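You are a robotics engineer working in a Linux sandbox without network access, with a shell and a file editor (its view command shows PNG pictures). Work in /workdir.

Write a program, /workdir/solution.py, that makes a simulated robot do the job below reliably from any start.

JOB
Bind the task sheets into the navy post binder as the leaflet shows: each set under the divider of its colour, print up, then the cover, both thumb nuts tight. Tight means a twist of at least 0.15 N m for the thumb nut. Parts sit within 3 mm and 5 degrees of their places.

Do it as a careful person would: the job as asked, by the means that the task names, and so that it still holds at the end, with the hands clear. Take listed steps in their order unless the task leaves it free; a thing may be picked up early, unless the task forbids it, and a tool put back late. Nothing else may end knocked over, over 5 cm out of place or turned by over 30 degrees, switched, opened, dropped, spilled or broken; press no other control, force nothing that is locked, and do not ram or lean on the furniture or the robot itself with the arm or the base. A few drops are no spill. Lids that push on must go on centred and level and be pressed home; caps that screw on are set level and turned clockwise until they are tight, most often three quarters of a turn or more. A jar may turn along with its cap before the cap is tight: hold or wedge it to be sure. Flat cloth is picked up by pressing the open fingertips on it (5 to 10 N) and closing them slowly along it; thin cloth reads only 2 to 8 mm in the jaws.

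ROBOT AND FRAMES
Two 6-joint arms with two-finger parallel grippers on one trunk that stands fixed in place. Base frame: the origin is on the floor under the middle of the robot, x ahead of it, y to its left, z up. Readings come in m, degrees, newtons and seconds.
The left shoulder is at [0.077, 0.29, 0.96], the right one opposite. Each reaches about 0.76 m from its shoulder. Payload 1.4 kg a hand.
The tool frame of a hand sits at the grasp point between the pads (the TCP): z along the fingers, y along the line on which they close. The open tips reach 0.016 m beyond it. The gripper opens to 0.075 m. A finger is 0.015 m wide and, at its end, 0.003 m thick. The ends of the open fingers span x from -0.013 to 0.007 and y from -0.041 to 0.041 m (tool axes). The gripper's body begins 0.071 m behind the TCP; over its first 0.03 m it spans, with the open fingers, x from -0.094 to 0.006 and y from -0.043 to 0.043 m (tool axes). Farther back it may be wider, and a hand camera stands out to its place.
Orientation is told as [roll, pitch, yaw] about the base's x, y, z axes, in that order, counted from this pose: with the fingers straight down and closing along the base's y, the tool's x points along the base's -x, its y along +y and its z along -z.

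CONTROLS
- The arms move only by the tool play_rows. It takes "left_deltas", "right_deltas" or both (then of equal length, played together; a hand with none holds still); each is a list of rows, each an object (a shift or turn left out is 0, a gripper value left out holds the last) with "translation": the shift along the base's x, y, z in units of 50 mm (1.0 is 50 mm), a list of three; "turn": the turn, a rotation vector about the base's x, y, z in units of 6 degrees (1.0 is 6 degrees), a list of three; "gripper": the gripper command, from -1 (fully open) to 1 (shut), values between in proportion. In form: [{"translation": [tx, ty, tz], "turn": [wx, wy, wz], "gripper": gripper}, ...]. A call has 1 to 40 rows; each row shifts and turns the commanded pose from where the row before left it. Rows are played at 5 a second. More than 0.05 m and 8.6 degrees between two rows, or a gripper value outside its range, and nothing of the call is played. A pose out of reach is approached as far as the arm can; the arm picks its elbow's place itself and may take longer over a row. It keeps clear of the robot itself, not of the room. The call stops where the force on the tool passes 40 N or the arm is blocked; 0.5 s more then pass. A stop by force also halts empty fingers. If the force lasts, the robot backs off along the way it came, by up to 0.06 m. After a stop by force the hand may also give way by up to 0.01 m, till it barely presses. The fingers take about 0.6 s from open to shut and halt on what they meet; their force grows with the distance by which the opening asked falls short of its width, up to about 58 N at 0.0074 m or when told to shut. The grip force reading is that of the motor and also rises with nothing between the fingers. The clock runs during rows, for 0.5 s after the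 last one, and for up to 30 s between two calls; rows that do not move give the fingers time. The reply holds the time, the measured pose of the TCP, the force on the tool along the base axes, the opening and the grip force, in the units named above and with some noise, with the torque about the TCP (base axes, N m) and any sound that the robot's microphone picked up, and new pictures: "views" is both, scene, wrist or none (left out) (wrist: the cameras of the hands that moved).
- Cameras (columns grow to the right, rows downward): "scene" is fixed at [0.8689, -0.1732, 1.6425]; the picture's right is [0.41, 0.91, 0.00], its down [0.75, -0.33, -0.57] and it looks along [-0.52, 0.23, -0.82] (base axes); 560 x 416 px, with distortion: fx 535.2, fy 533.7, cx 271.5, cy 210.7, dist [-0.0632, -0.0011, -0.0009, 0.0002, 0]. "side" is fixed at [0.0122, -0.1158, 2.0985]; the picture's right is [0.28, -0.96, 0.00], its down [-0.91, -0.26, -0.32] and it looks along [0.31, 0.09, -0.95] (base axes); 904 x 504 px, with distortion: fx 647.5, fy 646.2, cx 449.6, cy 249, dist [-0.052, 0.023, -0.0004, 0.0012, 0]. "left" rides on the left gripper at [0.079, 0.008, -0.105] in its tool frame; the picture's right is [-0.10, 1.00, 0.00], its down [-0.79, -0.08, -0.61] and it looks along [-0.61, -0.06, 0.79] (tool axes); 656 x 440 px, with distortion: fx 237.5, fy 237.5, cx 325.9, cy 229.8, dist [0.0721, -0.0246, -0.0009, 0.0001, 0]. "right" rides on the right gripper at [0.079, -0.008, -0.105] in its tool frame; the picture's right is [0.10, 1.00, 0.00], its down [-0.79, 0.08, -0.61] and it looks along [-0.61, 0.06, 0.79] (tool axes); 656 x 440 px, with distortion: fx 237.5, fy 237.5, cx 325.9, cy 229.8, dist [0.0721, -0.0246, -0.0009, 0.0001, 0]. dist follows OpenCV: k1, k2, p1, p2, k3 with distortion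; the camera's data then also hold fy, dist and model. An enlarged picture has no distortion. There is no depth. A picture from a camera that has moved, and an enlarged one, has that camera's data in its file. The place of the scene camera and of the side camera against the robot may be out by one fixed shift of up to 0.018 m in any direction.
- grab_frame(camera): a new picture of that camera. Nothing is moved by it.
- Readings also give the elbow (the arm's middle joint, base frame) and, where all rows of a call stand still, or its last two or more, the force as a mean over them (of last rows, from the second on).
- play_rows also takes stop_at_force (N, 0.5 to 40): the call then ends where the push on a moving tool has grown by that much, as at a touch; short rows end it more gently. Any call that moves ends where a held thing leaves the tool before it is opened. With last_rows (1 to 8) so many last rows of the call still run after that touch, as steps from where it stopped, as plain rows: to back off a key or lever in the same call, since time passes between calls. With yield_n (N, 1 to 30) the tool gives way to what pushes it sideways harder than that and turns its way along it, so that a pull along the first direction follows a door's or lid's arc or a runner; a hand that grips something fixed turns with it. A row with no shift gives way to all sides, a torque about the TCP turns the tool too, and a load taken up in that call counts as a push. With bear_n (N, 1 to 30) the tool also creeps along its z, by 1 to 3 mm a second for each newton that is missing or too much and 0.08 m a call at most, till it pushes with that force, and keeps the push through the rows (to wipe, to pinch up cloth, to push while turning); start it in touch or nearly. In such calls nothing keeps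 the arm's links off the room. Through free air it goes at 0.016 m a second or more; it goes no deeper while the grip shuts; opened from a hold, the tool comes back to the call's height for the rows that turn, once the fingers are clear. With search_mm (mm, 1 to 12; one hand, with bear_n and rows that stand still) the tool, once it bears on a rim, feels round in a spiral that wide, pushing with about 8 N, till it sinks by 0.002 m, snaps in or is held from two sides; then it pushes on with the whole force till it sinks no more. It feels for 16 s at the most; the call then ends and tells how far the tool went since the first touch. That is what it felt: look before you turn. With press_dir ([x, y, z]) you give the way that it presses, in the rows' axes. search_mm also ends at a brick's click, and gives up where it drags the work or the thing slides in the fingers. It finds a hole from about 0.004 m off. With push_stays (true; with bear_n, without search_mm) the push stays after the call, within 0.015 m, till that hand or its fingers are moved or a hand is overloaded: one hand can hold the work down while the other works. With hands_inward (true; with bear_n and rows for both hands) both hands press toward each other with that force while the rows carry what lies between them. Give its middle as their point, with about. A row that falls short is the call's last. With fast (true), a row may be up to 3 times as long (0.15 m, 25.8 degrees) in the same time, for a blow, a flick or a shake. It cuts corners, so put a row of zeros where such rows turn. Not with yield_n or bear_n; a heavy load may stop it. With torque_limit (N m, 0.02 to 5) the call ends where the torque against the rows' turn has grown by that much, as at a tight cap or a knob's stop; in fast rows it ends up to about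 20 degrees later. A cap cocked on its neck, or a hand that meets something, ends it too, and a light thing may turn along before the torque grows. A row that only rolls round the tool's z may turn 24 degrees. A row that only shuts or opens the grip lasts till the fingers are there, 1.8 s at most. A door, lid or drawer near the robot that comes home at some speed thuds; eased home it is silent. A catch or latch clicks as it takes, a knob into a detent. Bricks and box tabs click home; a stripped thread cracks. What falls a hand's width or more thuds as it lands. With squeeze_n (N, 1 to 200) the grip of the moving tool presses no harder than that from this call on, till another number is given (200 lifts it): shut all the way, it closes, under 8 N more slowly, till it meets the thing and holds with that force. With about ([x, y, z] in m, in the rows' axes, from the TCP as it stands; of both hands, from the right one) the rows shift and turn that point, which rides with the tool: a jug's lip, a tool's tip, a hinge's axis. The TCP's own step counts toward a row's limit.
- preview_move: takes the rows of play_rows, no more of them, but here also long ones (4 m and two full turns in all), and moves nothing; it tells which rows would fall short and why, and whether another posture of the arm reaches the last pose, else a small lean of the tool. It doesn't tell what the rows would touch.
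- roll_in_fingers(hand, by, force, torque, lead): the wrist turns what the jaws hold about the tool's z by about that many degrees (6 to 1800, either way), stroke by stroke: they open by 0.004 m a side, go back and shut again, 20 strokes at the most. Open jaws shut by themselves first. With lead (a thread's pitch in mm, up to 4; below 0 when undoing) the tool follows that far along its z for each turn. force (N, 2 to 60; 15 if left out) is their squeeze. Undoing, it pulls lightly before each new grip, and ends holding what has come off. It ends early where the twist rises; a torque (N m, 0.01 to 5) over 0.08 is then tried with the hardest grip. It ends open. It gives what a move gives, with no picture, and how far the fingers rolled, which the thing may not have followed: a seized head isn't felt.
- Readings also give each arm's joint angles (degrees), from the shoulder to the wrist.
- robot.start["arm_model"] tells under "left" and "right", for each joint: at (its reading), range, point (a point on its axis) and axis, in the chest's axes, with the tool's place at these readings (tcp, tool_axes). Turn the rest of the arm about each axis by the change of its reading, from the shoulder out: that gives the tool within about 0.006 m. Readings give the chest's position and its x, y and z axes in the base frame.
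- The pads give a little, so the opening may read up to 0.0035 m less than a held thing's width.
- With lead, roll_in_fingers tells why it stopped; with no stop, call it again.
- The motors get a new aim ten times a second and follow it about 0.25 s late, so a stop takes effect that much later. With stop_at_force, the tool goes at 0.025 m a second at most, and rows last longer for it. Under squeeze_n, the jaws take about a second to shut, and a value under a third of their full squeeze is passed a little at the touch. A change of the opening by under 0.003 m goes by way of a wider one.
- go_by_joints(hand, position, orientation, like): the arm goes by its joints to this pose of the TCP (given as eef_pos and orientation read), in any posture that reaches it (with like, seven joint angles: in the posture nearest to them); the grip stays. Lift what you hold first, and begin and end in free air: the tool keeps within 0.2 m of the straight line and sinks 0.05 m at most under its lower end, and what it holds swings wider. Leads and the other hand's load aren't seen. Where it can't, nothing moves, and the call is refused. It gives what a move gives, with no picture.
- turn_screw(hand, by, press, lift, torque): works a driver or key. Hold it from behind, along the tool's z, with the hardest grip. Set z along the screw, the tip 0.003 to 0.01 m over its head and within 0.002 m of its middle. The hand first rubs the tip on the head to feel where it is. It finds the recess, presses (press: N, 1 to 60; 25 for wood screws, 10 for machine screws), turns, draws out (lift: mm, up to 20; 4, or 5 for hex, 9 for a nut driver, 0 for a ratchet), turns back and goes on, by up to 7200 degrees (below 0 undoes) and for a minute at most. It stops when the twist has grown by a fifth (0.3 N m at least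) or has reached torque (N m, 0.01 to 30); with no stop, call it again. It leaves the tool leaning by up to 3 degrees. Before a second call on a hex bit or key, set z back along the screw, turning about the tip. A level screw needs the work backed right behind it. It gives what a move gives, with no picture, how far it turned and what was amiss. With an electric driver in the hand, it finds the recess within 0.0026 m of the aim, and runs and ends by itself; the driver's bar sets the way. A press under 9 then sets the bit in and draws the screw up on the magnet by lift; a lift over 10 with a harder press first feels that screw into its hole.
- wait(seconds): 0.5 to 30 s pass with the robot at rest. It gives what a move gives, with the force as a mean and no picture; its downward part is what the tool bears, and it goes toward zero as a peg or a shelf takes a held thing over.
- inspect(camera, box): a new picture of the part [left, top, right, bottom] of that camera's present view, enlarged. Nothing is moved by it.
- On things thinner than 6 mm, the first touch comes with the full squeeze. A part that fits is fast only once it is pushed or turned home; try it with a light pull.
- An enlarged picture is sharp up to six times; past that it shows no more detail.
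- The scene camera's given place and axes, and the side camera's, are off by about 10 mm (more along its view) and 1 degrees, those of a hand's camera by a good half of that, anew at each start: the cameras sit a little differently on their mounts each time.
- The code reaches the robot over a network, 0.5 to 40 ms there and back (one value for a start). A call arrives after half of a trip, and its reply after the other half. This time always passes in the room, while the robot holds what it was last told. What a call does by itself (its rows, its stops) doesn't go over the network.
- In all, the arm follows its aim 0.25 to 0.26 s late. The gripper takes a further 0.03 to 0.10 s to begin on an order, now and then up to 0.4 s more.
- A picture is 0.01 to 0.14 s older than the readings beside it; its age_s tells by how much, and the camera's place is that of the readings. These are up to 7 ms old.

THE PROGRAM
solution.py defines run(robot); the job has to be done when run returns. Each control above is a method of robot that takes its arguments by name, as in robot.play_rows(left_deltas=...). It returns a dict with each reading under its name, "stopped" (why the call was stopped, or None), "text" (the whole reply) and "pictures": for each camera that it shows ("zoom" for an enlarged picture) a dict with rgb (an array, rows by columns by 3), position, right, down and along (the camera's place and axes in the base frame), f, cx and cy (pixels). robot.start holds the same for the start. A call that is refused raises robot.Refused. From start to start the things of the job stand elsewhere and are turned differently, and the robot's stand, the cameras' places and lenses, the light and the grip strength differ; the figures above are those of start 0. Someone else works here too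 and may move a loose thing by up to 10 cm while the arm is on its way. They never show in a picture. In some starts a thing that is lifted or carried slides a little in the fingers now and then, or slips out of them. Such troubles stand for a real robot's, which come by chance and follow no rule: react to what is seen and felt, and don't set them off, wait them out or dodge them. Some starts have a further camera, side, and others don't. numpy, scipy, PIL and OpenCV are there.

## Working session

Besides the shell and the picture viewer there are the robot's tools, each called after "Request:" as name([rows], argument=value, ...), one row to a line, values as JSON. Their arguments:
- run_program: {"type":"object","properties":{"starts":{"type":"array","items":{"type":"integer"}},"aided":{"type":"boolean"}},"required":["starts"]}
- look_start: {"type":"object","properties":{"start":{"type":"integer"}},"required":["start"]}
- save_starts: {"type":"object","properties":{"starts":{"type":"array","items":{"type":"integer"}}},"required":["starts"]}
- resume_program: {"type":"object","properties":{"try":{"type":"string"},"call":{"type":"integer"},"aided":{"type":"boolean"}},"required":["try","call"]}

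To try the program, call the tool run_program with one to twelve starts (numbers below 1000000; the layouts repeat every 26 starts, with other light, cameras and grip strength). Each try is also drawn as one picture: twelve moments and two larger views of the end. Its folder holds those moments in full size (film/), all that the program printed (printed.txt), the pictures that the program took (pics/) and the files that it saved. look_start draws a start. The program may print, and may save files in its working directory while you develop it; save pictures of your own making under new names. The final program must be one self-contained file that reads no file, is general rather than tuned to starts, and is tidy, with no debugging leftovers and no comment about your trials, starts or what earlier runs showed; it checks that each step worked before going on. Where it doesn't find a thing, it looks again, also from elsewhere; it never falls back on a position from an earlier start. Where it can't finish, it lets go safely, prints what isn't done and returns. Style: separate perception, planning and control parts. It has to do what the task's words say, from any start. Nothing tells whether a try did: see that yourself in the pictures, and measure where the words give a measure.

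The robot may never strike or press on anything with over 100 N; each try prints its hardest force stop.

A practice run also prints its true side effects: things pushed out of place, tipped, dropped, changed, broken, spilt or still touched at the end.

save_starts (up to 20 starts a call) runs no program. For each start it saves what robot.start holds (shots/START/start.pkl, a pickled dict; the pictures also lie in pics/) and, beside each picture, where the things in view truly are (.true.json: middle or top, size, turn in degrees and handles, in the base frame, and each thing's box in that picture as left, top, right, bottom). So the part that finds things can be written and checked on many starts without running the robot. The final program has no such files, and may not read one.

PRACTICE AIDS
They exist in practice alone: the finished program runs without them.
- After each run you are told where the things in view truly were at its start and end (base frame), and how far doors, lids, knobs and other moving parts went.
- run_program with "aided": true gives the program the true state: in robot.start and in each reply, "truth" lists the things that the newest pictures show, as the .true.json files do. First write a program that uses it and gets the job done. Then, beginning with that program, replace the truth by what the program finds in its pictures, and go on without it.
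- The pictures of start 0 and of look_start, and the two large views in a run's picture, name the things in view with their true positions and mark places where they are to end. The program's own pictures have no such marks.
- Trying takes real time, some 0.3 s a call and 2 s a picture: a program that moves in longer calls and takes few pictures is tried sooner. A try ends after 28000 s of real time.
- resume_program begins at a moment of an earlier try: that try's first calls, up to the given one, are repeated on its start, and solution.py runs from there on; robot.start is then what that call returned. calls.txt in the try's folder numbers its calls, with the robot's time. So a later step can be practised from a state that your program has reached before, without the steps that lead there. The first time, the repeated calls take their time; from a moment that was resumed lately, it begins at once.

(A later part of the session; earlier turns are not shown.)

```bash
cd /workdir/dev/src; cat 00_head.py 10_kin.py 20_est.py
```

```text
"""Binds the task sheets into the navy post binder.

The left hand turns the binder by one of its posts so that it faces the right arm, then holds
its camera over the posts. The right hand takes each sheet from the sorter, brings its holes
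over the posts under that camera and lowers it. The left hand screws on the thumb nuts.

Parts: the work, geometry, kinematics, estimation, perception, planning, control, the job.
Lengths are in metres, angles in radians, poses are 4 x 4 matrices.
"""
import itertools
from contextlib import suppress
from dataclasses import dataclass

import cv2
import numpy as np
from scipy.ndimage import gaussian_filter1d
from scipy.spatial.transform import Rotation

MM = 1e-3
DEG = np.pi / 180
HANDS = ("left", "right")
OTHER = {"left": "right", "right": "left"}


class Trouble(Exception):
    """A step did not work."""


class Slipped(Trouble):
    """What a hand carried has left its fingers."""


# =============================================================================================
# The work
#
# A sheet's frame lies midway between its holes, in its middle plane: x to the fore edge, y to
# the top of the page, z out of the print. The binder's frame has the same axes and lies on the
# desk between the posts. The sorter's frame lies on the desk under its middle, x along the slots.
# =============================================================================================

DESK_Z = 0.75
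PLATE = (np.array([-0.018, -0.110, 0.0]), np.array([0.152, 0.110, 0.0033]))
POSTS = np.array([[0.0, -0.04, 0.0], [0.0, 0.04, 0.0]])
POST_RADIUS, POST_TOP = 0.0025, 0.0344
POST_BOX = np.array([[-POST_RADIUS, -POST_RADIUS, 0], [POST_RADIUS, POST_RADIUS, POST_TOP]])
THREAD_FOOT, TIP_RADIUS = 0.0254, 0.0015     # the bright end of a post, and its flat top
HOLE_RADIUS = 0.00325
NUT_RADIUS, NUT_HEIGHT = 0.0125, 0.014
NUT_FACE, NUT_HUB, NUT_BORE = 0.0121, 0.0075, 0.00284   # radii
NUT_WHEEL = 0.010                            # the height of the knurled wheel, which stands on the hub
NUT_BOX = (-np.array([NUT_RADIUS, NUT_RADIUS, NUT_HEIGHT / 2]), np.array([NUT_RADIUS, NUT_RADIUS, NUT_HEIGHT / 2]))
SORTER_BASE = (np.array([-0.105, -0.135, 0.0]), np.array([0.105, 0.135, 0.006]))
SORTER_WALLS = (np.array([-0.062, -0.122, 0.0]), np.array([0.062, 0.078, 0.052]))
BEAM = (np.array([-0.2, -0.43, 0.0]), np.array([0.16, 0.43, 0.89]))   # carries the arms
BEAM_SLAB = (np.array([-0.2, -0.43, 0.82]), BEAM[1])
REAR_TOP = 1.02     # the leaflet


@dataclass(frozen=True)
class Sheet:
    name: str
    colour: str
    slot: float             # across the sorter
    thickness: float
    spine: float = -0.012   # x of the two long edges
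    fore: float = 0.136
    half_length: float = 0.105
    tab: tuple = ()         # y from, y to

    @property
    def body(self):
        half = self.thickness / 2
        return (np.array([self.spine, -self.half_length, -half]),
                np.array([self.fore, self.half_length, half]))

    @property
    def boxes(self):
        if not self.tab:
            return [self.body]
        half = self.thickness / 2
        return [self.body, (np.array([self.fore, self.tab[0], -half]),
                            np.array([self.fore + 0.014, self.tab[1], half]))]

    @property
    def in_sorter(self):
        """Its pose in the sorter: spine down, print to the left."""
        axes = np.array([[0.0, 1.0, 0.0], [0.0, 0.0, 1.0], [1.0, 0.0, 0.0]])
        return frame(axes, [0.0, self.slot, SORTER_BASE[1][2] - self.spine])


# In the order of the leaflet, from the bottom up.
SHEETS = (
    Sheet("yellow task sheet set", "pale yellow", -0.0230, 0.0045),
    Sheet("yellow divider", "yellow", -0.1150, 0.002, tab=(-0.10, -0.04)),
    Sheet("pink task sheet set", "pale pink", -0.0850, 0.0045),
    Sheet("pink divider", "pink", 0.0710, 0.002, tab=(-0.03, 0.03)),
    Sheet("blue task sheet set", "pale blue", 0.0390, 0.0045),
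    Sheet("blue divider", "blue", -0.0530, 0.002, tab=(0.04, 0.10)),
    Sheet("navy binder cover", "navy", 0.0080, 0.003, spine=-0.018, fore=0.152, half_length=0.110),
)


def stack_top(count):
    """Height over the desk of the binder with so many sheets in it."""
    return PLATE[1][2] + sum(sheet.thickness for sheet in SHEETS[:count])


def bound_pose(index):
    """Pose of a bound sheet in the binder's frame."""
    return shift(0, 0, stack_top(index) + SHEETS[index].thickness / 2)


# =============================================================================================
# Geometry
# =============================================================================================

def frame(axes=None, origin=(0.0, 0.0, 0.0)):
    pose = np.eye(4)
    if axes is not None:
        pose[:3, :3] = axes
    pose[:3, 3] = origin
    return pose


def shift(x, y, z):
    return frame(None, (x, y, z))


def turn(x, y, z):
    """The turn given by a rotation vector."""
    return frame(cv2.Rodrigues(np.array([x, y, z], float))[0])


def on_desk(x, y, yaw):
    return shift(x, y, DESK_Z) @ turn(0, 0, yaw)


def inverse(pose):
    return frame(pose[:3, :3].T, -pose[:3, :3].T @ pose[:3, 3])


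def to_pose(step):
    """A shift and a rotation vector, six numbers, as a pose."""
    return shift(*step[:3]) @ turn(*step[3:])


def to_step(pose):
    return np.r_[pose[:3, 3], Rotation.from_matrix(pose[:3, :3]).as_rotvec()]


def move(pose, points):
    return np.asarray(points) @ pose[:3, :3].T + pose[:3, 3]


def yaw_of(pose):
    return np.arctan2(pose[1, 0], pose[0, 0])


def wrap(angle):
    return (angle + np.pi) % (2 * np.pi) - np.pi


def unit(vectors):
    return vectors / np.maximum(np.linalg.norm(vectors, axis=-1, keepdims=True), 1e-12)


def corners(box):
    return np.array(list(itertools.product(*zip(*box))))


def box_distance(points, pose, box):
    """Distance of points from a box, below zero inside it."""
    local = move(inverse(pose), points)
    beyond = np.maximum(box[0] - local, local - box[1])
    return np.linalg.norm(np.maximum(beyond, 0), axis=-1) + np.minimum(beyond.max(-1), 0)


def between(start, end, share):
    """A pose on the straight way from one to another."""
    twist = Rotation.from_matrix(end[:3, :3] @ start[:3, :3].T).as_rotvec()
    return frame(turn(*share * twist)[:3, :3] @ start[:3, :3], start[:3, 3] + share * (end[:3, 3] - start[:3, 3]))


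def grid(*axes):
    return np.stack(np.meshgrid(*axes, indexing="ij"), -1).reshape(-1, len(axes))


PLATE_MIDDLE = shift(*(PLATE[0] + PLATE[1]) / 2 * [1, 1, 0])


def spread(shift_sigma, turn_sigma):
    """Six standard deviations of a pose, each triple given whole or as one number."""
    return np.r_[np.broadcast_to(shift_sigma, 3), np.broadcast_to(turn_sigma, 3)]


# =============================================================================================
# Kinematics
# =============================================================================================

FINGERS_DOWN = frame(np.diag([-1.0, 1.0, -1.0]))
MOVING_JOINTS = [0, 1, 3, 4, 5, 6]
FULL_OPENING = 0.075
TIP_Z = 0.016           # the fingertips, along the tool's z
ROLL_AXIS_X = -0.044    # the last joint's axis, along the tool's x
WRIST_Z = -0.185        # where the last two axes meet, along the tool's z
LINK_MASSES = np.array([1.4, 1.0, 0.45, 0.4, 0.7])
JOINT_GIVE = np.array([0.0, 0.055, 0.055, 0.6, 0.9, 0.0]) * DEG   # per N m


def read_pose(reply, hand):
    axes = Rotation.from_euler("xyz", reply[f"{hand}_orientation"], degrees=True).as_matrix()
    return frame(axes, reply[f"{hand}_eef_pos"]) @ FINGERS_DOWN


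def read_joints(reply, hand):
    return np.array(reply[f"{hand}_joint angles"])[MOVING_JOINTS] * DEG


class Arm:
    """The chain of one arm, as robot.start describes it."""

    def __init__(self, start, hand):
        model = start["arm_model"][hand]
        chest = frame(Rotation.from_matrix(np.array(start["chest axes"]).T).as_matrix(), start["chest position"])
        self.zero = np.array(model["at"])[MOVING_JOINTS] * DEG
        self.limits = np.array(model["range"])[MOVING_JOINTS] * DEG
        self.points = move(chest, np.array(model["point"])[MOVING_JOINTS])
        self.axes = unit(np.array(model["axis"])[MOVING_JOINTS]) @ chest[:3, :3].T
        self.tool = chest @ frame(Rotation.from_matrix(np.array(model["tool_axes"]).T).as_matrix(), model["tcp"])
        self.cross = np.array([np.cross(np.eye(3), axis) for axis in self.axes])

    def chain(self, joints):
        """Tool poses, joint points and joint axes for one set of joint angles or many."""
        angle = (np.asarray(joints) - self.zero)[..., None, None]
        steps = np.zeros(angle.shape[:-2] + (4, 4))
        turns = np.eye(3) + np.sin(angle) * self.cross + (1 - np.cos(angle)) * (self.cross @ self.cross)
        steps[..., :3, :3] = turns
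        steps[..., :3, 3] = self.points - (turns @ self.points[..., None])[..., 0]
        steps[..., 3, 3] = 1
        for i in range(1, 6):
            steps[..., i, :, :] = steps[..., i - 1, :, :] @ steps[..., i, :, :]
        points = (steps[..., :3, :3] @ self.points[..., None])[..., 0] + steps[..., :3, 3]
        axes = (steps[..., :3, :3] @ self.axes[..., None])[..., 0]
        return steps[..., 5, :, :] @ self.tool, points, axes

    def forward(self, joints):
        return self.chain(joints)[0]

    def sag(self, joints):
        """How far the arm's weight bends the joints beyond what the motors read."""
        tool, points, axes = self.chain(joints)
        centres = np.array([(points[1] + points[2]) / 2, (points[2] + points[3]) / 2, points[4], points[5],
                            move(tool, [ROLL_AXIS_X, 0, -0.11])])
        lever = centres[None] - points[:, None]
        torque = 9.81 * LINK_MASSES * (lever[..., 0] * axes[:, 1:2] - lever[..., 1] * axes[:, 0:1])
        return JOINT_GIVE * np.triu(torque, -1).sum(1)

    def slack(self, joints, margin):
        """The least distance of a joint from its limits, less a margin."""
        return (np.minimum(joints - self.limits[:, 0], self.limits[:, 1] - joints) - margin).min(-1)

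    def solve(self, pose, near=None):
        """Joint angles for a tool pose, elbow up, or None if it is too far. Limits are not checked."""
        joints = self._first_guess(pose) if near is None else np.array(near, float)
        for _ in range(25):
            tool, points, axes = self.chain(joints)
            twist = cv2.Rodrigues(pose[:3, :3] @ tool[:3, :3].T)[0].ravel()
            error = np.r_[pose[:3, 3] - tool[:3, 3], 0.2 * twist]
            if np.linalg.norm(error) < 2e-5:
                return joints
            jacobian = np.vstack([np.cross(axes, tool[:3, 3] - points).T, 0.2 * axes.T])
            step = np.linalg.solve(jacobian.T @ jacobian + 1e-5 * np.eye(6), jacobian.T @ error)
            joints = joints + step * min(1.0, 0.4 / np.abs(step).max())
        return None

    def _first_guess(self, pose):
        """Face the wrist point, then set the three wrist joints one after the other."""
        def angle(a, b, axis):
            return np.arctan2(np.cross(a, b) @ axis, a @ b - (a @ axis) * (b @ axis))

        wrist = [ROLL_AXIS_X, 0, WRIST_Z]
        joints = np.r_[self.zero[0], np.array([50, 90, 0, 90, 0]) * DEG]
        joints[0] += angle(move(self.tool, wrist) - self.points[0], move(pose, wrist) - self.points[0], self.axes[0])
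        for joint, column in ((3, 2), (4, 2), (5, 0)):
            tool, _, axes = self.chain(joints)
            joints[joint] += angle(tool[:3, column], pose[:3, column], axes[joint])
        return joints


def hand_balls(opening):
    """Balls (x, y, z, radius) that cover the gripper, in the tool's frame; the camera is apart."""
    balls = [(ROLL_AXIS_X, 0, z, 0.031) for z in (-0.115, -0.14, -0.165, -0.19)]
    balls += [(x, y, -0.086, 0.015) for x in (-0.082, -0.057, -0.032, -0.007) for y in (-0.031, 0, 0.031)]
    for side in (-1, 1):
        for z, thickness, width in ((0.013, 0.004, 0.010), (0.005, 0.006, 0.016), (-0.005, 0.010, 0.022),
                                    (-0.017, 0.015, 0.028), (-0.032, 0.021, 0.038), (-0.048, 0.028, 0.055),
                                    (-0.062, 0.032, 0.085)):
            radius = thickness / 2
            for x in np.linspace(0.005 - radius, min(0.005 - radius, 0.005 - width + radius), 3):
                balls.append((x, side * (opening / 2 + radius), z, radius))
    return np.array(balls)


CAMERA_BALLS = np.array([(0.086, 0, -0.114, 0.022), (0.05, 0, -0.125, 0.012), (0.015, 0, -0.135, 0.012)])


def sheet_balls(box, pose):
    points = grid(np.linspace(box[0][0], box[1][0], 8), np.linspace(box[0][1], box[1][1], 10), [0.0])
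    return np.c_[move(pose, points), np.full(len(points), 3 * MM)]


def arm_balls(arm, joints, opening, load=None, camera=True):
    """Centres and radii of balls that cover an arm, and a load given in its tool's frame."""
    tool, points, axes = arm.chain(joints)
    local = np.vstack([hand_balls(opening)] + [CAMERA_BALLS] * camera + ([] if load is None else [load]))
    centres = local[:, :3] @ np.swapaxes(tool[..., :3, :3], -1, -2) + tool[..., None, :3, 3]
    shoulder, elbow, wrist, motor = (points[..., i, :] for i in (1, 2, 3, 4))
    along = unit(wrist - elbow)
    bend = elbow + 0.06 * np.cross(along, axes[..., 2, :])
    links = [(shoulder + (elbow - shoulder) * s, 0.04) for s in (0.25, 0.45, 0.65, 0.85)]
    links += [(elbow, 0.05), (bend, 0.045), (wrist, 0.042), ((wrist + motor) / 2, 0.035)]
    links += [(bend + (wrist - bend) * s, 0.034) for s in (0.2, 0.36, 0.52, 0.68, 0.84)]
    joint = tool[..., :3, :3] @ np.array([ROLL_AXIS_X, 0, WRIST_Z]) + tool[..., :3, 3]
    links += [(joint + unit(motor - joint) * 0.055, 0.042)]
    return (np.concatenate([np.stack([c for c, _ in links], -2), centres], -2),
            np.r_[[r for _, r in links], local[:, 3]])


# =============================================================================================
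# Estimation
# =============================================================================================

ON_DESK = spread((0.0, 0.0, 0.2 * MM), (0.1 * DEG, 0.1 * DEG, 0.0))
IN_SLOT = spread((0.5 * MM, 1 * MM, 1 * MM), (0.1 * DEG, 0.7 * DEG, 0.1 * DEG))
MOUNT_ERROR = spread((3.7 * MM, 3.7 * MM, 7 * MM), 0.4 * DEG)
STAND_ERROR = spread(12 * MM, 0.8 * DEG)
JOINT_OFFSET = np.array([1.3, 1.0, 1.2, 2.2, 2.2, 2.2]) * DEG
JOINT_PLAY = np.array([0.2, 0.2, 0.25, 0.4, 0.4, 0.4]) * DEG


def lying(shift_sigma, yaw_sigma):
    """Standard deviations of the pose of a thing that lies on the desk."""
    return ON_DESK + spread((shift_sigma, shift_sigma, 0), (0, 0, yaw_sigma))


class Belief:
    """Where the hands, their cameras and the things truly are: one Kalman filter.

    Each arm has fixed joint offsets and a play that changes as it moves. Cameras and things are
    frames that hang on a hand, on another thing or on the base, each with six unknowns.
    """

    def __init__(self, start):
        self.arms = {hand: Arm(start, hand) for hand in HANDS}
        self.joints, self.sag, self.opening, self.blocks, self.frames = {}, {}, {}, {}, {}
        self.state, self.covariance = np.zeros(0), np.zeros((0, 0))
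        for hand in HANDS:
            self._reset(f"{hand} offset", JOINT_OFFSET)
            self._reset(f"{hand} play", JOINT_PLAY)
        for camera, seen in start["pictures"].items():
            pose = frame(Rotation.from_matrix(np.c_[seen["right"], seen["down"], seen["along"]]).as_matrix(),
                         seen["position"])
            if camera in HANDS:
                self.place(f"{camera} camera", inverse(read_pose(start, camera)) @ pose, MOUNT_ERROR, camera)
            else:
                self.place(f"{camera} camera", pose, STAND_ERROR)
        self.take_readings(start)

    def _reset(self, name, sigmas):
        if name not in self.blocks:
            self.blocks[name] = slice(len(self.state), len(self.state) + 6)
            self.state, self.covariance = np.pad(self.state, (0, 6)), np.pad(self.covariance, (0, 6))
        block = self.blocks[name]
        self.state[block] = self.covariance[block, :] = self.covariance[:, block] = 0
        self.loosen(name, sigmas)

    def loosen(self, name, sigmas):
        block = self.blocks[name]
        self.covariance[block, block] += np.diag(np.square(sigmas))

    def place(self, name, pose, sigmas, parent=None):
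        """Start a frame afresh, at a pose relative to its parent."""
        self._reset(name, sigmas)
        self.frames[name] = parent, pose

    def hang(self, name, parent, sigmas):
        """Make a frame ride on another parent from now on, where it stands."""
        self.place(name, self.pose(name, parent), sigmas, parent)

    def take_readings(self, reply):
        for hand, arm in self.arms.items():
            self.opening[hand] = reply[f"{hand}_opening"]
            joints = arm.solve(read_pose(reply, hand), read_joints(reply, hand))
            joints = read_joints(reply, hand) if joints is None else joints
            travel = np.abs(joints - self.joints.get(hand, joints + np.pi)).max()
            if travel < 0.08 * DEG:
                continue
            self.joints[hand], self.sag[hand] = joints, arm.sag(joints)
            kept = np.exp(-0.02 - travel / (25 * DEG))
            block = self.blocks[f"{hand} play"]
            self.state[block] *= kept
            self.covariance[block, :] *= kept
            self.covariance[:, block] *= kept
            self.loosen(f"{hand} play", JOINT_PLAY * np.sqrt(1 - kept ** 2))

    def true_joints(self, hand, state=None):
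        state = self.state if state is None else state
        return (self.joints[hand] + self.sag[hand]
                + state[self.blocks[f"{hand} offset"]] + state[self.blocks[f"{hand} play"]])

    def motor_joints(self, hand, true_joints):
        """What the motors have to read for the joints to truly stand so."""
        error = self.state[self.blocks[f"{hand} offset"]] + self.state[self.blocks[f"{hand} play"]]
        return true_joints - error - self.arms[hand].sag(true_joints - error)

    def pose(self, name, within=None, state=None):
        """The pose of a hand's tool, a camera or a thing, in the base frame or within another."""
        state = self.state if state is None else state
        if name in self.arms:
            pose = self.arms[name].forward(self.true_joints(name, state))
        else:
            parent, pose = self.frames[name]
            pose = pose @ to_pose(state[self.blocks[name]])
            if parent:
                pose = self.pose(parent, None, state) @ pose
        return inverse(self.pose(within, None, state)) @ pose if within else pose

    def _lineage(self, name):
        if name in self.arms:
            return {f"{name} offset", f"{name} play"}
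        return {name} | self._lineage(self.frames[name][0]) if name else set()

    def _jacobian(self, name, within, state):
        back = inverse(self.pose(name, within, state))
        jacobian = np.zeros((6, len(state)))
        for block in self._lineage(name) ^ self._lineage(within):
            for i in range(self.blocks[block].start, self.blocks[block].stop):
                nudged = state.copy()
                nudged[i] += 1e-5
                change = back @ self.pose(name, within, nudged)
                jacobian[:, i] = np.r_[change[:3, 3], change[2, 1], change[0, 2], change[1, 0]] / 1e-5
        return jacobian

    def doubt(self, name, within=None):
        """Covariance of pose(name, within), in the axes of the named frame."""
        jacobian = self._jacobian(name, within, self.state)
        return jacobian @ self.covariance @ jacobian.T

    def observe(self, name, within, pose, information):
        """Take in a measured relative pose, with its information matrix."""
        floor = np.diag(spread(0.1 * MM, 0.04 * DEG) ** 2)
        information = information @ np.linalg.inv(np.eye(6) + floor @ information)
        values, vectors = np.linalg.eigh((information + information.T) / 2)
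        root = np.sqrt(np.maximum(values, 0))[:, None] * vectors.T
        state = self.state
        for _ in range(3):
            jacobian = root @ self._jacobian(name, within, state)
            miss = root @ to_step(inverse(self.pose(name, within, state)) @ pose) + jacobian @ (state - self.state)
            gain = self.covariance @ jacobian.T @ np.linalg.inv(jacobian @ self.covariance @ jacobian.T + np.eye(6))
            state = self.state + gain @ miss
        self.state = state
        self.covariance -= gain @ jacobian @ self.covariance
        self.covariance = (self.covariance + self.covariance.T) / 2


class Scene:
    """The belief, the state of the job and the solids that follow from both."""

    def __init__(self, start):
        self.belief = Belief(start)
        self.filed = list(SHEETS)            # sheets in the sorter
        self.bound = 0                       # sheets in the binder
        self.nuts = []                       # names of the nuts found
        self.screwed = {}                    # for the index of a post, the nut that is on it
        self.held = dict.fromkeys(HANDS)     # name of what each hand carries
        self.front, self.back = 0.2, 0.5     # x of the desk's near edge and of the things at its rear

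    def pose(self, name, within=None):
        return self.belief.pose(name, within)

    def knows(self, name):
        return name in self.belief.frames

    def loose_nuts(self):
        return [name for name in self.nuts if name not in self.screwed.values()]

    def support(self, point):
        """The height of the level surface under a point."""
        for name in ("binder", "sorter"):
            if self.knows(name):
                low, high = self.boxes(name)[0]
                local = move(inverse(self.pose(name)), point)
                if ((low < local) & (local < high))[:2].all():
                    return DESK_Z + high[2]
        return DESK_Z

    def boxes(self, name):
        """The boxes that make up a thing, in its own frame."""
        if name == "sorter":
            return [SORTER_BASE, SORTER_WALLS]
        if name == "binder":
            return [(PLATE[0], np.r_[PLATE[1][:2], stack_top(self.bound)])] + [POST_BOX + post for post in POSTS]
        if name in self.nuts:
            return [NUT_BOX]
        return next(sheet for sheet in SHEETS if sheet.name == name).boxes

    def solids(self, without=()):
        """Poses and boxes of the furniture and of the things that no hand carries."""
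        room = {"desk": (np.array([0.1, -1, 0]), np.array([1.5, 1.5, DESK_Z])), "beam": BEAM,
                "rear": (np.array([self.back, -1, 0]), np.array([1.5, 1.5, REAR_TOP]))}
        if not self.knows("sorter"):
            room["unseen"] = (np.array([0.25, -0.4, 0]), np.array([1.5, 0.3, 0.93]))
        names = ["sorter", "binder"] + [sheet.name for sheet in self.filed] + self.nuts
        names = [name for name in names if self.knows(name) and name not in (*without, *self.held.values())]
        return ([(np.eye(4), box) for name, box in room.items() if name not in without]
                + [(self.pose(name), box) for name in names for box in self.boxes(name)])

    def load(self, hand):
        """Balls that cover what a hand carries, in its tool's frame."""
        name = self.held[hand]
        if name is None:
            return None
        if name in self.nuts:
            return np.array([np.r_[self.pose(name, hand)[:3, 3], NUT_RADIUS]])
        return sheet_balls(self.boxes(name)[0], self.pose(name, hand))

    def balls(self, hand, camera=True, load=True):
        belief = self.belief
        return arm_balls(belief.arms[hand], belief.true_joints(hand), belief.opening[hand],
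                         self.load(hand) if load else None, camera)
```

```bash
cd /workdir/dev/src; cat 30_vision.py 40_search.py
```

```text
# =============================================================================================
# Perception
# =============================================================================================

# Tints as (log red/green, log blue/green) against the desk's wood, with their tolerance.
TINTS = {
    "wood": (0.0, 0.0, 0.11),
    "grey": (-0.08, 0.29, 0.13),
    "steel": (-0.06, 0.25, 0.13),
    "navy": (-0.31, 0.73, 0.22),
    "blue": (-0.58, 0.53, 0.22),
    "pale blue": (-0.20, 0.42, 0.17),
    "pink": (0.58, 0.43, 0.22),
    "pale pink": (0.14, 0.36, 0.16),
    "yellow": (0.22, -0.85, 0.35),
    "pale yellow": (-0.04, -0.13, 0.15),
}


class Picture:
    """A hand camera's picture. Points are given in the camera's frame."""

    def __init__(self, data, wood=(0.0, 0.0)):
        self.focal = np.array([data["f"], data.get("fy", data["f"])])
        self.centre = np.array([data["cx"], data["cy"]])
        self.distortion = np.array(data.get("dist", np.zeros(5)), float)
        self.size = np.array(data["rgb"].shape[1::-1])
        self.rgb = data["rgb"].astype(np.float32)
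        self.wood = np.array(wood, np.float32)

    def project(self, points):
        flat = points[..., :2] / np.maximum(points[..., 2:], 1e-3)
        if self.distortion.any():
            k1, k2, p1, p2, _ = self.distortion
            x, y = flat[..., 0], flat[..., 1]
            r2 = np.minimum(x * x + y * y, 3.2)
            scale = 1 + k1 * r2 + k2 * r2 * r2
            flat = np.stack([x * scale + 2 * p1 * x * y + p2 * (r2 + 2 * x * x),
                             y * scale + p1 * (r2 + 2 * y * y) + 2 * p2 * x * y], -1)
        return flat * self.focal + self.centre

    def contains(self, pixels, border=3):
        return ((pixels >= border) & (pixels <= self.size - 1 - border)).all(-1)

    def colours(self, pixels):
        flat = pixels.reshape(-1, 2).astype(np.float32)
        padded = np.pad(flat, ((0, -len(flat) % 1024), (0, 0))).reshape(-1, 1024, 2)
        values = cv2.remap(self.rgb, padded, None, cv2.INTER_LINEAR, borderMode=cv2.BORDER_REPLICATE)
        return values.reshape(-1, 3)[:len(flat)].reshape(pixels.shape[:-1] + (3,))

    def tint(self, colours):
        logs = np.log(colours + 6)
        return logs[..., ::2] - logs[..., 1:2] - self.wood

    def likeness(self, colours, tint):
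        """From 0 to 1: how well colours match a tint (two numbers and a tolerance)."""
        tint = np.asarray(tint, np.float32)
        return np.exp(-0.5 * np.square(self.tint(colours) - tint[..., :2]).sum(-1) / tint[..., 2] ** 2)


class Edges:
    """Points on a thing's visible edges, with what is needed to find them in a picture."""

    def __init__(self):
        self.runs = []

    def add(self, points, tangents, outward, colour=None, weight=1.0):
        """One edge. With a colour, that colour is expected inside of it and not outside."""
        count = len(points)
        tint = TINTS[colour] if colour else (0, 0, 1e3)
        self.runs.append([points] + [np.broadcast_to(v, (count, 3)) for v in (tangents, outward, tint)]
                         + [np.full(count, weight), np.full(count, len(self.runs))])
        return self

    def add_line(self, start, end, outward, colour=None, weight=1.0, spacing=2.5 * MM):
        count = int(np.linalg.norm(end - start) / spacing)
        if count >= 2:
            self.add(start + np.outer((np.arange(count) + 0.5) / count, end - start), unit(end - start),
                     outward, colour, weight)

    def add_box(self, box, eye, colour, pose=np.eye(4), creases=0.5):
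        low, high = box
        local_eye = move(inverse(pose), eye)
        for axis in range(3):
            a, b = (axis + 1) % 3, (axis + 2) % 3
            for side_a, side_b in itertools.product((0, 1), repeat=2):
                start = low.copy()
                start[a], start[b] = box[side_a][a], box[side_b][b]
                end = start.copy()
                end[axis] = high[axis]
                normals = np.eye(3)[[a, b]] * np.array([[2 * side_a - 1], [2 * side_b - 1]])
                facing = normals @ (local_eye - start) > 0
                outward = pose[:3, :3] @ normals.sum(0)
                if facing.sum() == 1:
                    self.add_line(move(pose, start), move(pose, end), outward, colour)
                elif facing.all() and creases:
                    self.add_line(move(pose, start), move(pose, end), outward, None, creases)
        return self

    def add_circle(self, centre, radius, colour=None, hole=False, weight=1.0, count=32, keep=None):
        angles = np.arange(count) * 2 * np.pi / count
        radial = np.c_[np.cos(angles), np.sin(angles), np.zeros(count)]
        radial = radial if keep is None else radial[keep(radial)]
        return self.add(centre + radius * radial, np.cross([0, 0, 1], radial), -radial if hole else radial,
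                        colour, weight)

    def add_cylinder(self, axis, radius, foot, top, eye, weight=1.0, count=8):
        """The two flanks of an upright cylinder and the near half of its foot."""
        near = unit((eye - axis) * [1, 1, 0])
        angle = np.arccos(min(1.0, radius / np.linalg.norm((eye - axis)[:2])))
        for side in (-angle, angle):
            outward = move(turn(0, 0, side), near)
            heights = np.outer(foot + (top - foot) * (np.arange(count) + 0.5) / count, [0, 0, 1])
            self.add(axis + radius * outward + heights, np.array([0.0, 0.0, 1.0]), outward, None, weight)
        return self.add_circle(axis + [0, 0, foot], radius, weight=weight, count=3 * count,
                               keep=lambda radial: radial @ near > np.cos(angle) + 0.2)

    def arrays(self):
        return [np.concatenate(column) for column in zip(*self.runs)]


@dataclass
class Screen:
    """What may hide things from a camera, in the camera's frame."""
    boxes: list      # (pose, (low, high))
    centres: np.ndarray = ()
    radii: np.ndarray = ()

    def hides(self, points, own_boxes=()):
        hidden = np.zeros(len(points), bool)
        for pose, (low, high) in list(self.boxes) + list(own_boxes):
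            back = inverse(pose)
            eye = back[:3, 3]
            way = move(back, points) - eye
            way = np.where(np.abs(way) < 1e-9, 1e-9, way)
            first, last = (low - eye) / way, (high - eye) / way
            enter, leave = np.minimum(first, last).max(1), np.maximum(first, last).min(1)
            hidden |= (enter < leave) & (enter < 1) & (leave > 0)
        if len(self.radii):
            ranges = np.linalg.norm(points, axis=1)
            along = np.clip((points / ranges[:, None]) @ self.centres.T, 0, ranges[:, None])
            hidden |= (np.square(self.centres).sum(1) - along ** 2 < self.radii ** 2).any(1)
        return hidden


class Probe:
    """The colours across each visible edge point of a thing at a guessed pose, in one picture."""

    def __init__(self, picture, shape, pose, screen, reach):
        edges, boxes = shape(inverse(pose)[:3, 3])
        points, tangents, outward, tints, weights, runs = edges.arrays()
        seen = move(pose, points)
        across = unit(np.cross(seen, tangents @ pose[:3, :3].T))
        across *= np.sign((across * (outward @ pose[:3, :3].T)).sum(1))[:, None]
        pixels = picture.project(seen)
        keep = (seen[:, 2] > 0.02) & picture.contains(pixels, 5)
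        beside = seen + 0.4 * MM * across - 0.6 * MM * unit(seen)
        keep[keep] = ~screen.hides(beside[keep], [(pose @ at, box) for at, box in boxes])
        points, pixels, self.runs = points[keep], pixels[keep], runs[keep]
        self.points, self.pixels, self.weights = points, pixels, weights[keep]
        self.count = len(points)
        if not self.count:
            return
        along = unit(picture.project(move(pose, points + 1e-4 * tangents[keep])) - pixels)
        normals = along[:, ::-1] * [1, -1]
        normals *= np.sign((normals * (picture.project((seen + 1e-4 * across)[keep]) - pixels)).sum(1))[:, None]
        self.normals = normals
        self.jacobian = np.stack([((picture.project(move(pose @ to_pose(step), points)) - pixels) * normals).sum(1)
                                  for step in 1e-5 * np.eye(6)], 1) / 1e-5
        self.reach = reach
        offsets = np.arange(-reach - 3, reach + 4)
        line = pixels[:, None] + offsets[:, None] * normals[:, None]
        colours = np.mean([picture.colours(line + s * along[:, None]) for s in (-1.2, 0, 1.2)], 0)
        slope = gaussian_filter1d(colours, 0.9, axis=1, order=1)
        self.slope = np.linalg.norm(slope, axis=2)[:, 3:-3]
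        contrast = np.linalg.norm(slope / (gaussian_filter1d(colours, 2.0, axis=1) + 25), axis=2)[:, 3:-3]
        like = picture.likeness(gaussian_filter1d(colours, 0.7, axis=1), tints[keep][:, None])
        fitting = np.where(tints[keep][:, 2:] > 1, 0.6,
                           0.2 + 0.4 * like[:, 1:-5] + 0.4 * np.clip(2 * (like[:, 1:-5] - like[:, 5:-1]), -0.4, 1))
        peak = self.slope >= np.maximum(np.roll(self.slope, 1, 1), np.roll(self.slope, -1, 1))
        peak &= picture.contains(line[:, 3:-3], 1)
        peak[:, [0, -1]] = False
        self.peaks = peak * fitting * contrast ** 2 / (contrast ** 2 + 0.06 ** 2)

    def nearest(self, expected, window):
        """For each point the best edge near the expected offset: its offset and its strength."""
        offsets = np.arange(-self.reach, self.reach + 1)
        best = (self.peaks * np.exp(-0.5 * ((offsets - expected[:, None]) / window) ** 2)).argmax(1)
        best, rows = np.clip(best, 1, 2 * self.reach - 1), np.arange(self.count)
        before, at, after = (self.slope[rows, best + i] for i in (-1, 0, 1))
        fraction = np.clip(0.5 * (after - before) / np.maximum(2 * at - before - after, 1e-6), -0.5, 0.5)
        return offsets[best] + fraction, self.peaks[rows, best]


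@dataclass
class Fit:
    pose: np.ndarray
    information: np.ndarray
    share: float = 0.0      # of the edge points in view that lie on an edge in the picture
    count: int = 0
    strength: float = 0.0   # the same share, with faint edges counting less


def search_edges(probes, covariance, rng):
    """The pose step that puts the most edge points on edges: an annealed random search."""
    root = np.linalg.cholesky(covariance + 1e-14 * np.eye(6))
    chosen = [rng.permutation(probe.count)[:500 // len(probes)] for probe in probes]
    slopes = np.vstack([probe.jacobian[rows] for probe, rows in zip(probes, chosen)]) @ root
    peaks = np.vstack([probe.peaks[rows] * probe.weights[rows, None] for probe, rows in zip(probes, chosen)])
    reach, rows = probes[0].reach, np.arange(len(peaks))
    typical = np.sqrt(np.square(slopes).sum(1).mean())
    swarm, blur = rng.normal(size=(2500, 6)), max(1.0, typical / 2.5)
    for _ in range(9):
        offsets = np.arange(-reach, reach + 1)
        bell = np.exp(-0.5 * ((offsets[:, None] - offsets) / blur) ** 2)
        field = np.pad((peaks[:, :, None] * bell).max(1), ((0, 0), (1, 1)))
        at = np.clip(np.rint(swarm @ slopes.T).astype(int) + reach + 1, 0, 2 * reach + 2)
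        score = field[rows, at].mean(1) - 0.0015 * np.square(swarm).sum(1)
        elite = swarm[np.argsort(-score)[:60]]
        pairs = rng.integers(0, len(elite), (3, 900))
        swarm = np.vstack([elite, elite[pairs[0] // 2] + 0.55 * (elite[pairs[1]] - elite[pairs[2]])])
        blur = max(0.9, blur * 0.75)
    return root @ elite[0]


def fit_shape(pictures, shape, guess, covariance, screen):
    """The pose of a shape in a camera's frame, from pictures taken at one place."""
    rng = np.random.default_rng(0)
    pose, prior = guess, np.linalg.inv(covariance + 1e-14 * np.eye(6))

    def probe_all(reach):
        return [p for p in (Probe(picture, shape, pose, screen, reach) for picture in pictures) if p.count >= 6]

    for scale in (1.0, 0.15):
        probes = probe_all(4)
        if not probes:
            return Fit(guess, np.zeros((6, 6)))
        widest = max(np.sqrt(np.percentile(((p.jacobian @ covariance) * p.jacobian).sum(1), 85)) for p in probes)
        if scale * widest > 0.7:
            probes = probe_all(int(np.clip(2.5 * scale * widest + 3, 5, 60)))
            pose = pose @ to_pose(search_edges(probes, covariance * scale ** 2, rng))
    for window in (2.0, 1.2):
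        probes = probe_all(6)
        if not probes:
            return Fit(guess, np.zeros((6, 6)))
        jacobian, step = np.vstack([p.jacobian for p in probes]), np.zeros(6)
        weights = np.concatenate([p.weights * np.minimum(1, 14 / np.bincount(p.runs)[p.runs]) for p in probes])
        for _ in range(5):
            found, strength = map(np.concatenate, zip(*(p.nearest(p.jacobian @ step, window) for p in probes)))
            miss = found - jacobian @ step
            trust = weights * np.minimum(1, strength / 0.3) / (1 + (miss / (0.5 * window)) ** 2) ** 2 / 0.45 ** 2
            information = jacobian.T @ (jacobian * trust[:, None])
            step = np.linalg.solve(information + prior,
                                   jacobian.T @ (trust * found) - prior @ to_step(inverse(guess) @ pose))
        pose = pose @ to_pose(step)
    hit = (np.abs(found - jacobian @ step) < 1.2) & (strength > 0.06)
    weights = np.concatenate([p.weights for p in probes])
    return Fit(pose, information, np.average(hit, weights=weights), len(hit),
               np.average(hit * np.minimum(1, strength / 0.35), weights=weights))


# Corners of a finger's outline, in the tool's frame with the gripper shut.
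FINGER = np.array([[4.6, 0, 16], [-8.5, 0, 16], [6.2, 1.9, 14.5], [6.9, 6.3, -13.3], [7.4, 23.7, -56.2],
                   [-45.1, 1.1, -31]]) * MM


def finger_shape(opening):
    def shape(_):
        edges = Edges()
        for side in (-1, 1):
            points = (FINGER + [0, opening / 2, 0]) * [1, side, 1]
            for a, b, outward, spacing in ((2, 3, (0, side, 0), 2), (3, 4, (0, side, 0), 2), (0, 2, (1, 0, 1), 0.8),
                                           (0, 1, (0, 0, 1), 1.5), (1, 5, (-1, 0, 0), 3)):
                edges.add_line(points[a], points[b], np.array(outward, float), spacing=spacing * MM)
        return edges, []
    return shape


def binder_shape(count, plate=True, posts=True):
    """The binder with so many sheets in it: the plate's outline and the tips of the posts."""
    def shape(eye):
        edges = Edges().add_box(PLATE, eye, "navy", creases=0) if plate else Edges()
        for post in POSTS if posts else ():
            edges.add_cylinder(post, POST_RADIUS, THREAD_FOOT, POST_TOP - 2 * MM, eye, weight=2)
            edges.add_circle(post + [0, 0, POST_TOP], TIP_RADIUS, count=12)
        boxes = [(bound_pose(i), box) for i in range(count) for box in SHEETS[i].boxes]
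        return edges, boxes
    return shape


def sheet_shape(sheet):
    def shape(eye):
        edges = Edges()
        for box in sheet.boxes:
            edges.add_box(box, eye, sheet.colour)
        for post in POSTS:
            edges.add_circle(post + [0, 0, np.sign(eye[2]) * sheet.thickness / 2], HOLE_RADIUS, hole=True)
        return edges, [(np.eye(4), box) for box in sheet.boxes]
    return shape


def bound_shape(index):
    """The top sheet in the binder. Its near edges are left out, as they merge with those of the sheets below."""
    sheet, binder = SHEETS[index], inverse(bound_pose(index))
    top = sheet.thickness / 2

    def shape(eye):
        edges = Edges()
        for box in sheet.boxes:
            rim = corners(box)[[1, 5, 7, 3]]
            for start, end in zip(rim, np.roll(rim, -1, 0)):
                outward = np.cross(unit(end - start), [0, 0, 1])
                if (eye - start) @ outward < 0:
                    edges.add_line(start, end, outward + [0, 0, 1], sheet.colour)
        for post in POSTS:
            edges.add_circle(post + [0, 0, top], HOLE_RADIUS, sheet.colour, hole=True, weight=2)
        if sheet is SHEETS[-1]:
            edges.add_box(PLATE, eye, "navy", binder, creases=0)
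        return edges, [(np.eye(4), box) for box in sheet.boxes] + [(binder, POST_BOX + post) for post in POSTS]
    return shape


def nut_shape(eye):
    top, waist = NUT_HEIGHT / 2, NUT_HEIGHT / 2 - NUT_WHEEL
    near, far = (top, waist) if eye[2] > 0 else (waist, top)
    edges = Edges().add_circle(np.array([0, 0, near]), NUT_FACE, "steel", weight=2, count=48)
    edges.add_circle(np.array([0, 0, np.sign(eye[2]) * top]), NUT_BORE, hole=True, weight=2, count=24)
    if eye[2] <= 0:
        edges.add_circle(np.array([0, 0, -top]), NUT_HUB, count=24)
    return edges.add_cylinder(np.zeros(3), NUT_FACE, far, near, eye, weight=0.6), []


def sorter_shape(sheets):
    def shape(eye):
        edges = Edges().add_box(SORTER_BASE, eye, "grey", creases=0)
        boxes = [(sheet.in_sorter, box) for sheet in sheets for box in sheet.boxes]
        for sheet in sheets:
            for box in sheet.boxes:
                edges.add_box(box, eye, sheet.colour, sheet.in_sorter)
        return edges, boxes + [(np.eye(4), SORTER_WALLS), (np.eye(4), SORTER_BASE)]
    return shape


WOOD_TINT = np.array([0.03, -0.23])


def desk_tint(picture, camera):
    """The tint of the desk's wood as this camera shows it: the commonest one near the usual."""
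    seen = move(inverse(camera), grid(np.arange(0.25, 0.6, 0.006), np.arange(-0.4, 0.6, 0.006), [DESK_Z]))
    pixels = picture.project(seen)
    tints = picture.tint(picture.colours(pixels[picture.contains(pixels) & (seen[:, 2] > 0.05)])) + picture.wood
    tint = WOOD_TINT
    for width in np.geomspace(0.14, 0.04, 12):
        weights = np.exp(-0.5 * np.square(tints - tint).sum(1) / width ** 2)
        tint = (weights @ tints + 1e-3 * tint) / (weights.sum() + 1e-3)
    return tint


class Paint:
    """Coloured points on the faces of a thing, and on the desk around it."""

    def __init__(self, parts, hollow=(), rim=None, spacing=0.03):
        self.boxes = [(pose, box) for pose, box, _ in parts] + [(np.eye(4), box) for box in hollow]
        rows = []
        for (pose, (low, high), colour), axis, side in itertools.product(parts, range(3), (0, 1)):
            counts = np.where(np.arange(3) == axis, 1, np.rint((high - low) / spacing + 0.2)).astype(int)
            points = low + (high - low) * grid(*[(np.arange(count) + 0.5) / max(count, 1) for count in counts])
            points[:, axis] = (low, high)[side][axis]
            normal = pose[:3, axis] * (2 * side - 1)
            rows += [(point + 0.5 * MM * normal, normal, colour, 1.0) for point in move(pose, points)]
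        if rim is not None:
            low, high = rim[0][:2] - 0.012, rim[1][:2] + 0.012
            shares = grid(np.linspace(0, 1, 8), np.linspace(0, 1, 10))
            rows += [(np.r_[low + (high - low) * share, 0], np.eye(3)[2], "wood", 0.6)
                     for share in shares if np.abs(share - 0.5).max() == 0.5]
        self.points, self.normals, colours, self.weights = map(np.array, zip(*rows))
        self.colours, self.kinds = np.unique(colours, return_inverse=True)

    def exposure(self, eye):
        """How much of each point shows to an eye in the thing's frame."""
        facing = (unit(eye - self.points) * self.normals).sum(1)
        shown = facing > 0
        to_eye = shift(*-eye)
        shown[shown] = ~Screen([(to_eye @ pose, box) for pose, box in self.boxes]).hides(self.points[shown] - eye)
        return self.weights * facing * shown


def search_paint(picture, camera, screen, paint, poses, sigmas):
    """The poses, from among and around the given ones, at which a thing's colours fit a picture: (score, pose)."""
    blurred = cv2.GaussianBlur(picture.rgb, (0, 0), 1.2)
    maps = np.array([2 * np.sqrt(picture.likeness(blurred, TINTS[colour])) - 1 for colour in paint.colours])
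    back, exposures, rng = inverse(camera), {}, np.random.default_rng(0)

    def score(pose, screened):
        eye = move(inverse(pose), camera[:3, 3])
        cell = tuple(np.rint(12 * unit(eye)))
        if cell not in exposures:
            exposures[cell] = paint.exposure(eye)
        shown = np.flatnonzero(exposures[cell])
        seen, weights = move(back @ pose, paint.points[shown]), exposures[cell][shown]
        pixels = picture.project(seen)
        inside = picture.contains(pixels, 1) & (seen[:, 2] > 0.05)
        if screened:
            inside &= ~screen.hides(seen)
        columns, rows = np.rint(pixels[inside]).astype(int).T
        return weights[inside] @ maps[paint.kinds[shown][inside], rows, columns] / (weights.sum() + 5)

    best = sorted(poses, key=lambda pose: -score(pose, False))[:40]
    best = sorted(((score(pose, True), pose) for pose in best), key=lambda pair: -pair[0])[:12]
    for scale in np.geomspace(1, 0.25, 5):
        tries = [pose @ to_pose(scale * sigmas * rng.normal(size=6)) for _, pose in best for _ in range(6)]
        best = sorted(best + [(score(pose, True), pose) for pose in tries], key=lambda pair: -pair[0])[:12]
    return best[0]


def sorter_paint(sheets):
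    parts = [(sheet.in_sorter, sheet.body, sheet.colour) for sheet in sheets] + [(np.eye(4), SORTER_BASE, "grey")]
    return Paint(parts, [SORTER_WALLS], SORTER_BASE)


def binder_paint(count):
    """The binder with so many sheets in it, about the middle of its plate."""
    back = inverse(PLATE_MIDDLE)
    parts = [(back, PLATE, "navy")] + [(back @ bound_pose(i), SHEETS[i].body, SHEETS[i].colour) for i in range(count)][-1:]
    return Paint(parts, rim=move(back, PLATE), spacing=0.025)


def from_above(picture, camera, xs, ys, height):
    """A picture laid flat on a level plane: its colours, and the plane's points in the camera's frame."""
    seen = move(inverse(camera), grid(xs, ys, [height])).reshape(len(xs), len(ys), 3)
    pixels = picture.project(seen)
    return picture.colours(pixels), seen, picture.contains(pixels) & (seen[..., 2] > 0.05)


def spot_nuts(picture, camera, screen, reach):
    """Places, the likeliest first, where a picture shows a steel disc with a hole: (score, point)."""
    cell, height = 1.25 * MM, DESK_Z + NUT_HEIGHT + 0.002
    xs, ys = (np.arange(low, high, cell) for low, high in zip(*reach))
    colours, seen, inside = from_above(picture, camera, xs, ys, height)
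    colours = cv2.GaussianBlur(colours, (0, 0), 0.7)
    look = np.dstack([2.5 * picture.tint(colours), np.log(colours.mean(2) + 12)]).astype(np.float32)

    def ring(radius):
        angles = np.arange(12) * np.pi / 6
        return [np.roll(look, tuple(np.rint(radius / cell * np.array([np.cos(a), np.sin(a)])).astype(int)), (0, 1))
                for a in angles]

    def differ(a, b):
        return np.linalg.norm(a - b, axis=-1)

    face = ring(0.0068)
    mean = np.mean(face, 0)
    uneven = np.mean([differ(sample, mean) for sample in face], 0)
    hole = differ(look, mean)
    rim = np.mean([np.tanh(differ(outer, inner) / 0.35) for outer, inner in zip(ring(0.016), face)], 0)
    steel = np.exp(-0.5 * np.square(mean[..., :2] / 2.5 - TINTS["steel"][:2]).sum(-1) / 0.15 ** 2)
    score = (inside * steel * rim * hole ** 2 / (hole ** 2 + (1.5 * uneven + 0.1) ** 2)).astype(np.float32)
    peaks = np.argwhere((score > 0.2) & (score == cv2.dilate(score, np.ones((25, 25)))))
    if len(peaks):
        peaks = peaks[~screen.hides(seen[tuple(peaks.T)])]
    spots = [(score[i, j], np.array([xs[i], ys[j], height - NUT_HEIGHT / 2])) for i, j in peaks]
    return sorted(spots, key=lambda spot: -spot[0])


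def nut_postures():
    """The ways in which a nut may lie, each with the height of its middle and a handicap."""
    postures = [(np.eye(4), NUT_HEIGHT / 2, 0.0), (turn(np.pi, 0, 0), NUT_HEIGHT / 2, 0.04)]
    for tilt, count, height in ((17, 4, 0.009), (39, 8, 0.010)):
        postures += [(turn(0, 0, 2 * np.pi * i / count) @ turn(0, tilt * DEG, 0), height, 0.04) for i in range(count)]
    return postures


def desk_span(picture, camera, screen, middle):
    """x of the near and of the far end of the bare desk on either side of a given x; None where it is not seen."""
    xs, ys = np.arange(0.1, 0.8, 0.005), np.arange(-0.04, 0.54, 0.005)
    colours, seen, known = from_above(picture, camera, xs, ys, DESK_Z)
    known &= ~screen.hides(seen.reshape(-1, 3)).reshape(known.shape)
    other = (known & (picture.likeness(colours, TINTS["wood"]) < 0.3)).astype(np.float32)
    near = xs[(xs < middle - 0.04) & (other.sum(1) > 0.5 * known.sum(1) + 5)]
    far = xs[(xs > middle + 0.04) & (cv2.blur(other, (17, 9)) > 0.55).any(1)]
    return near.max() if len(near) else None, far.min() if len(far) else None
```

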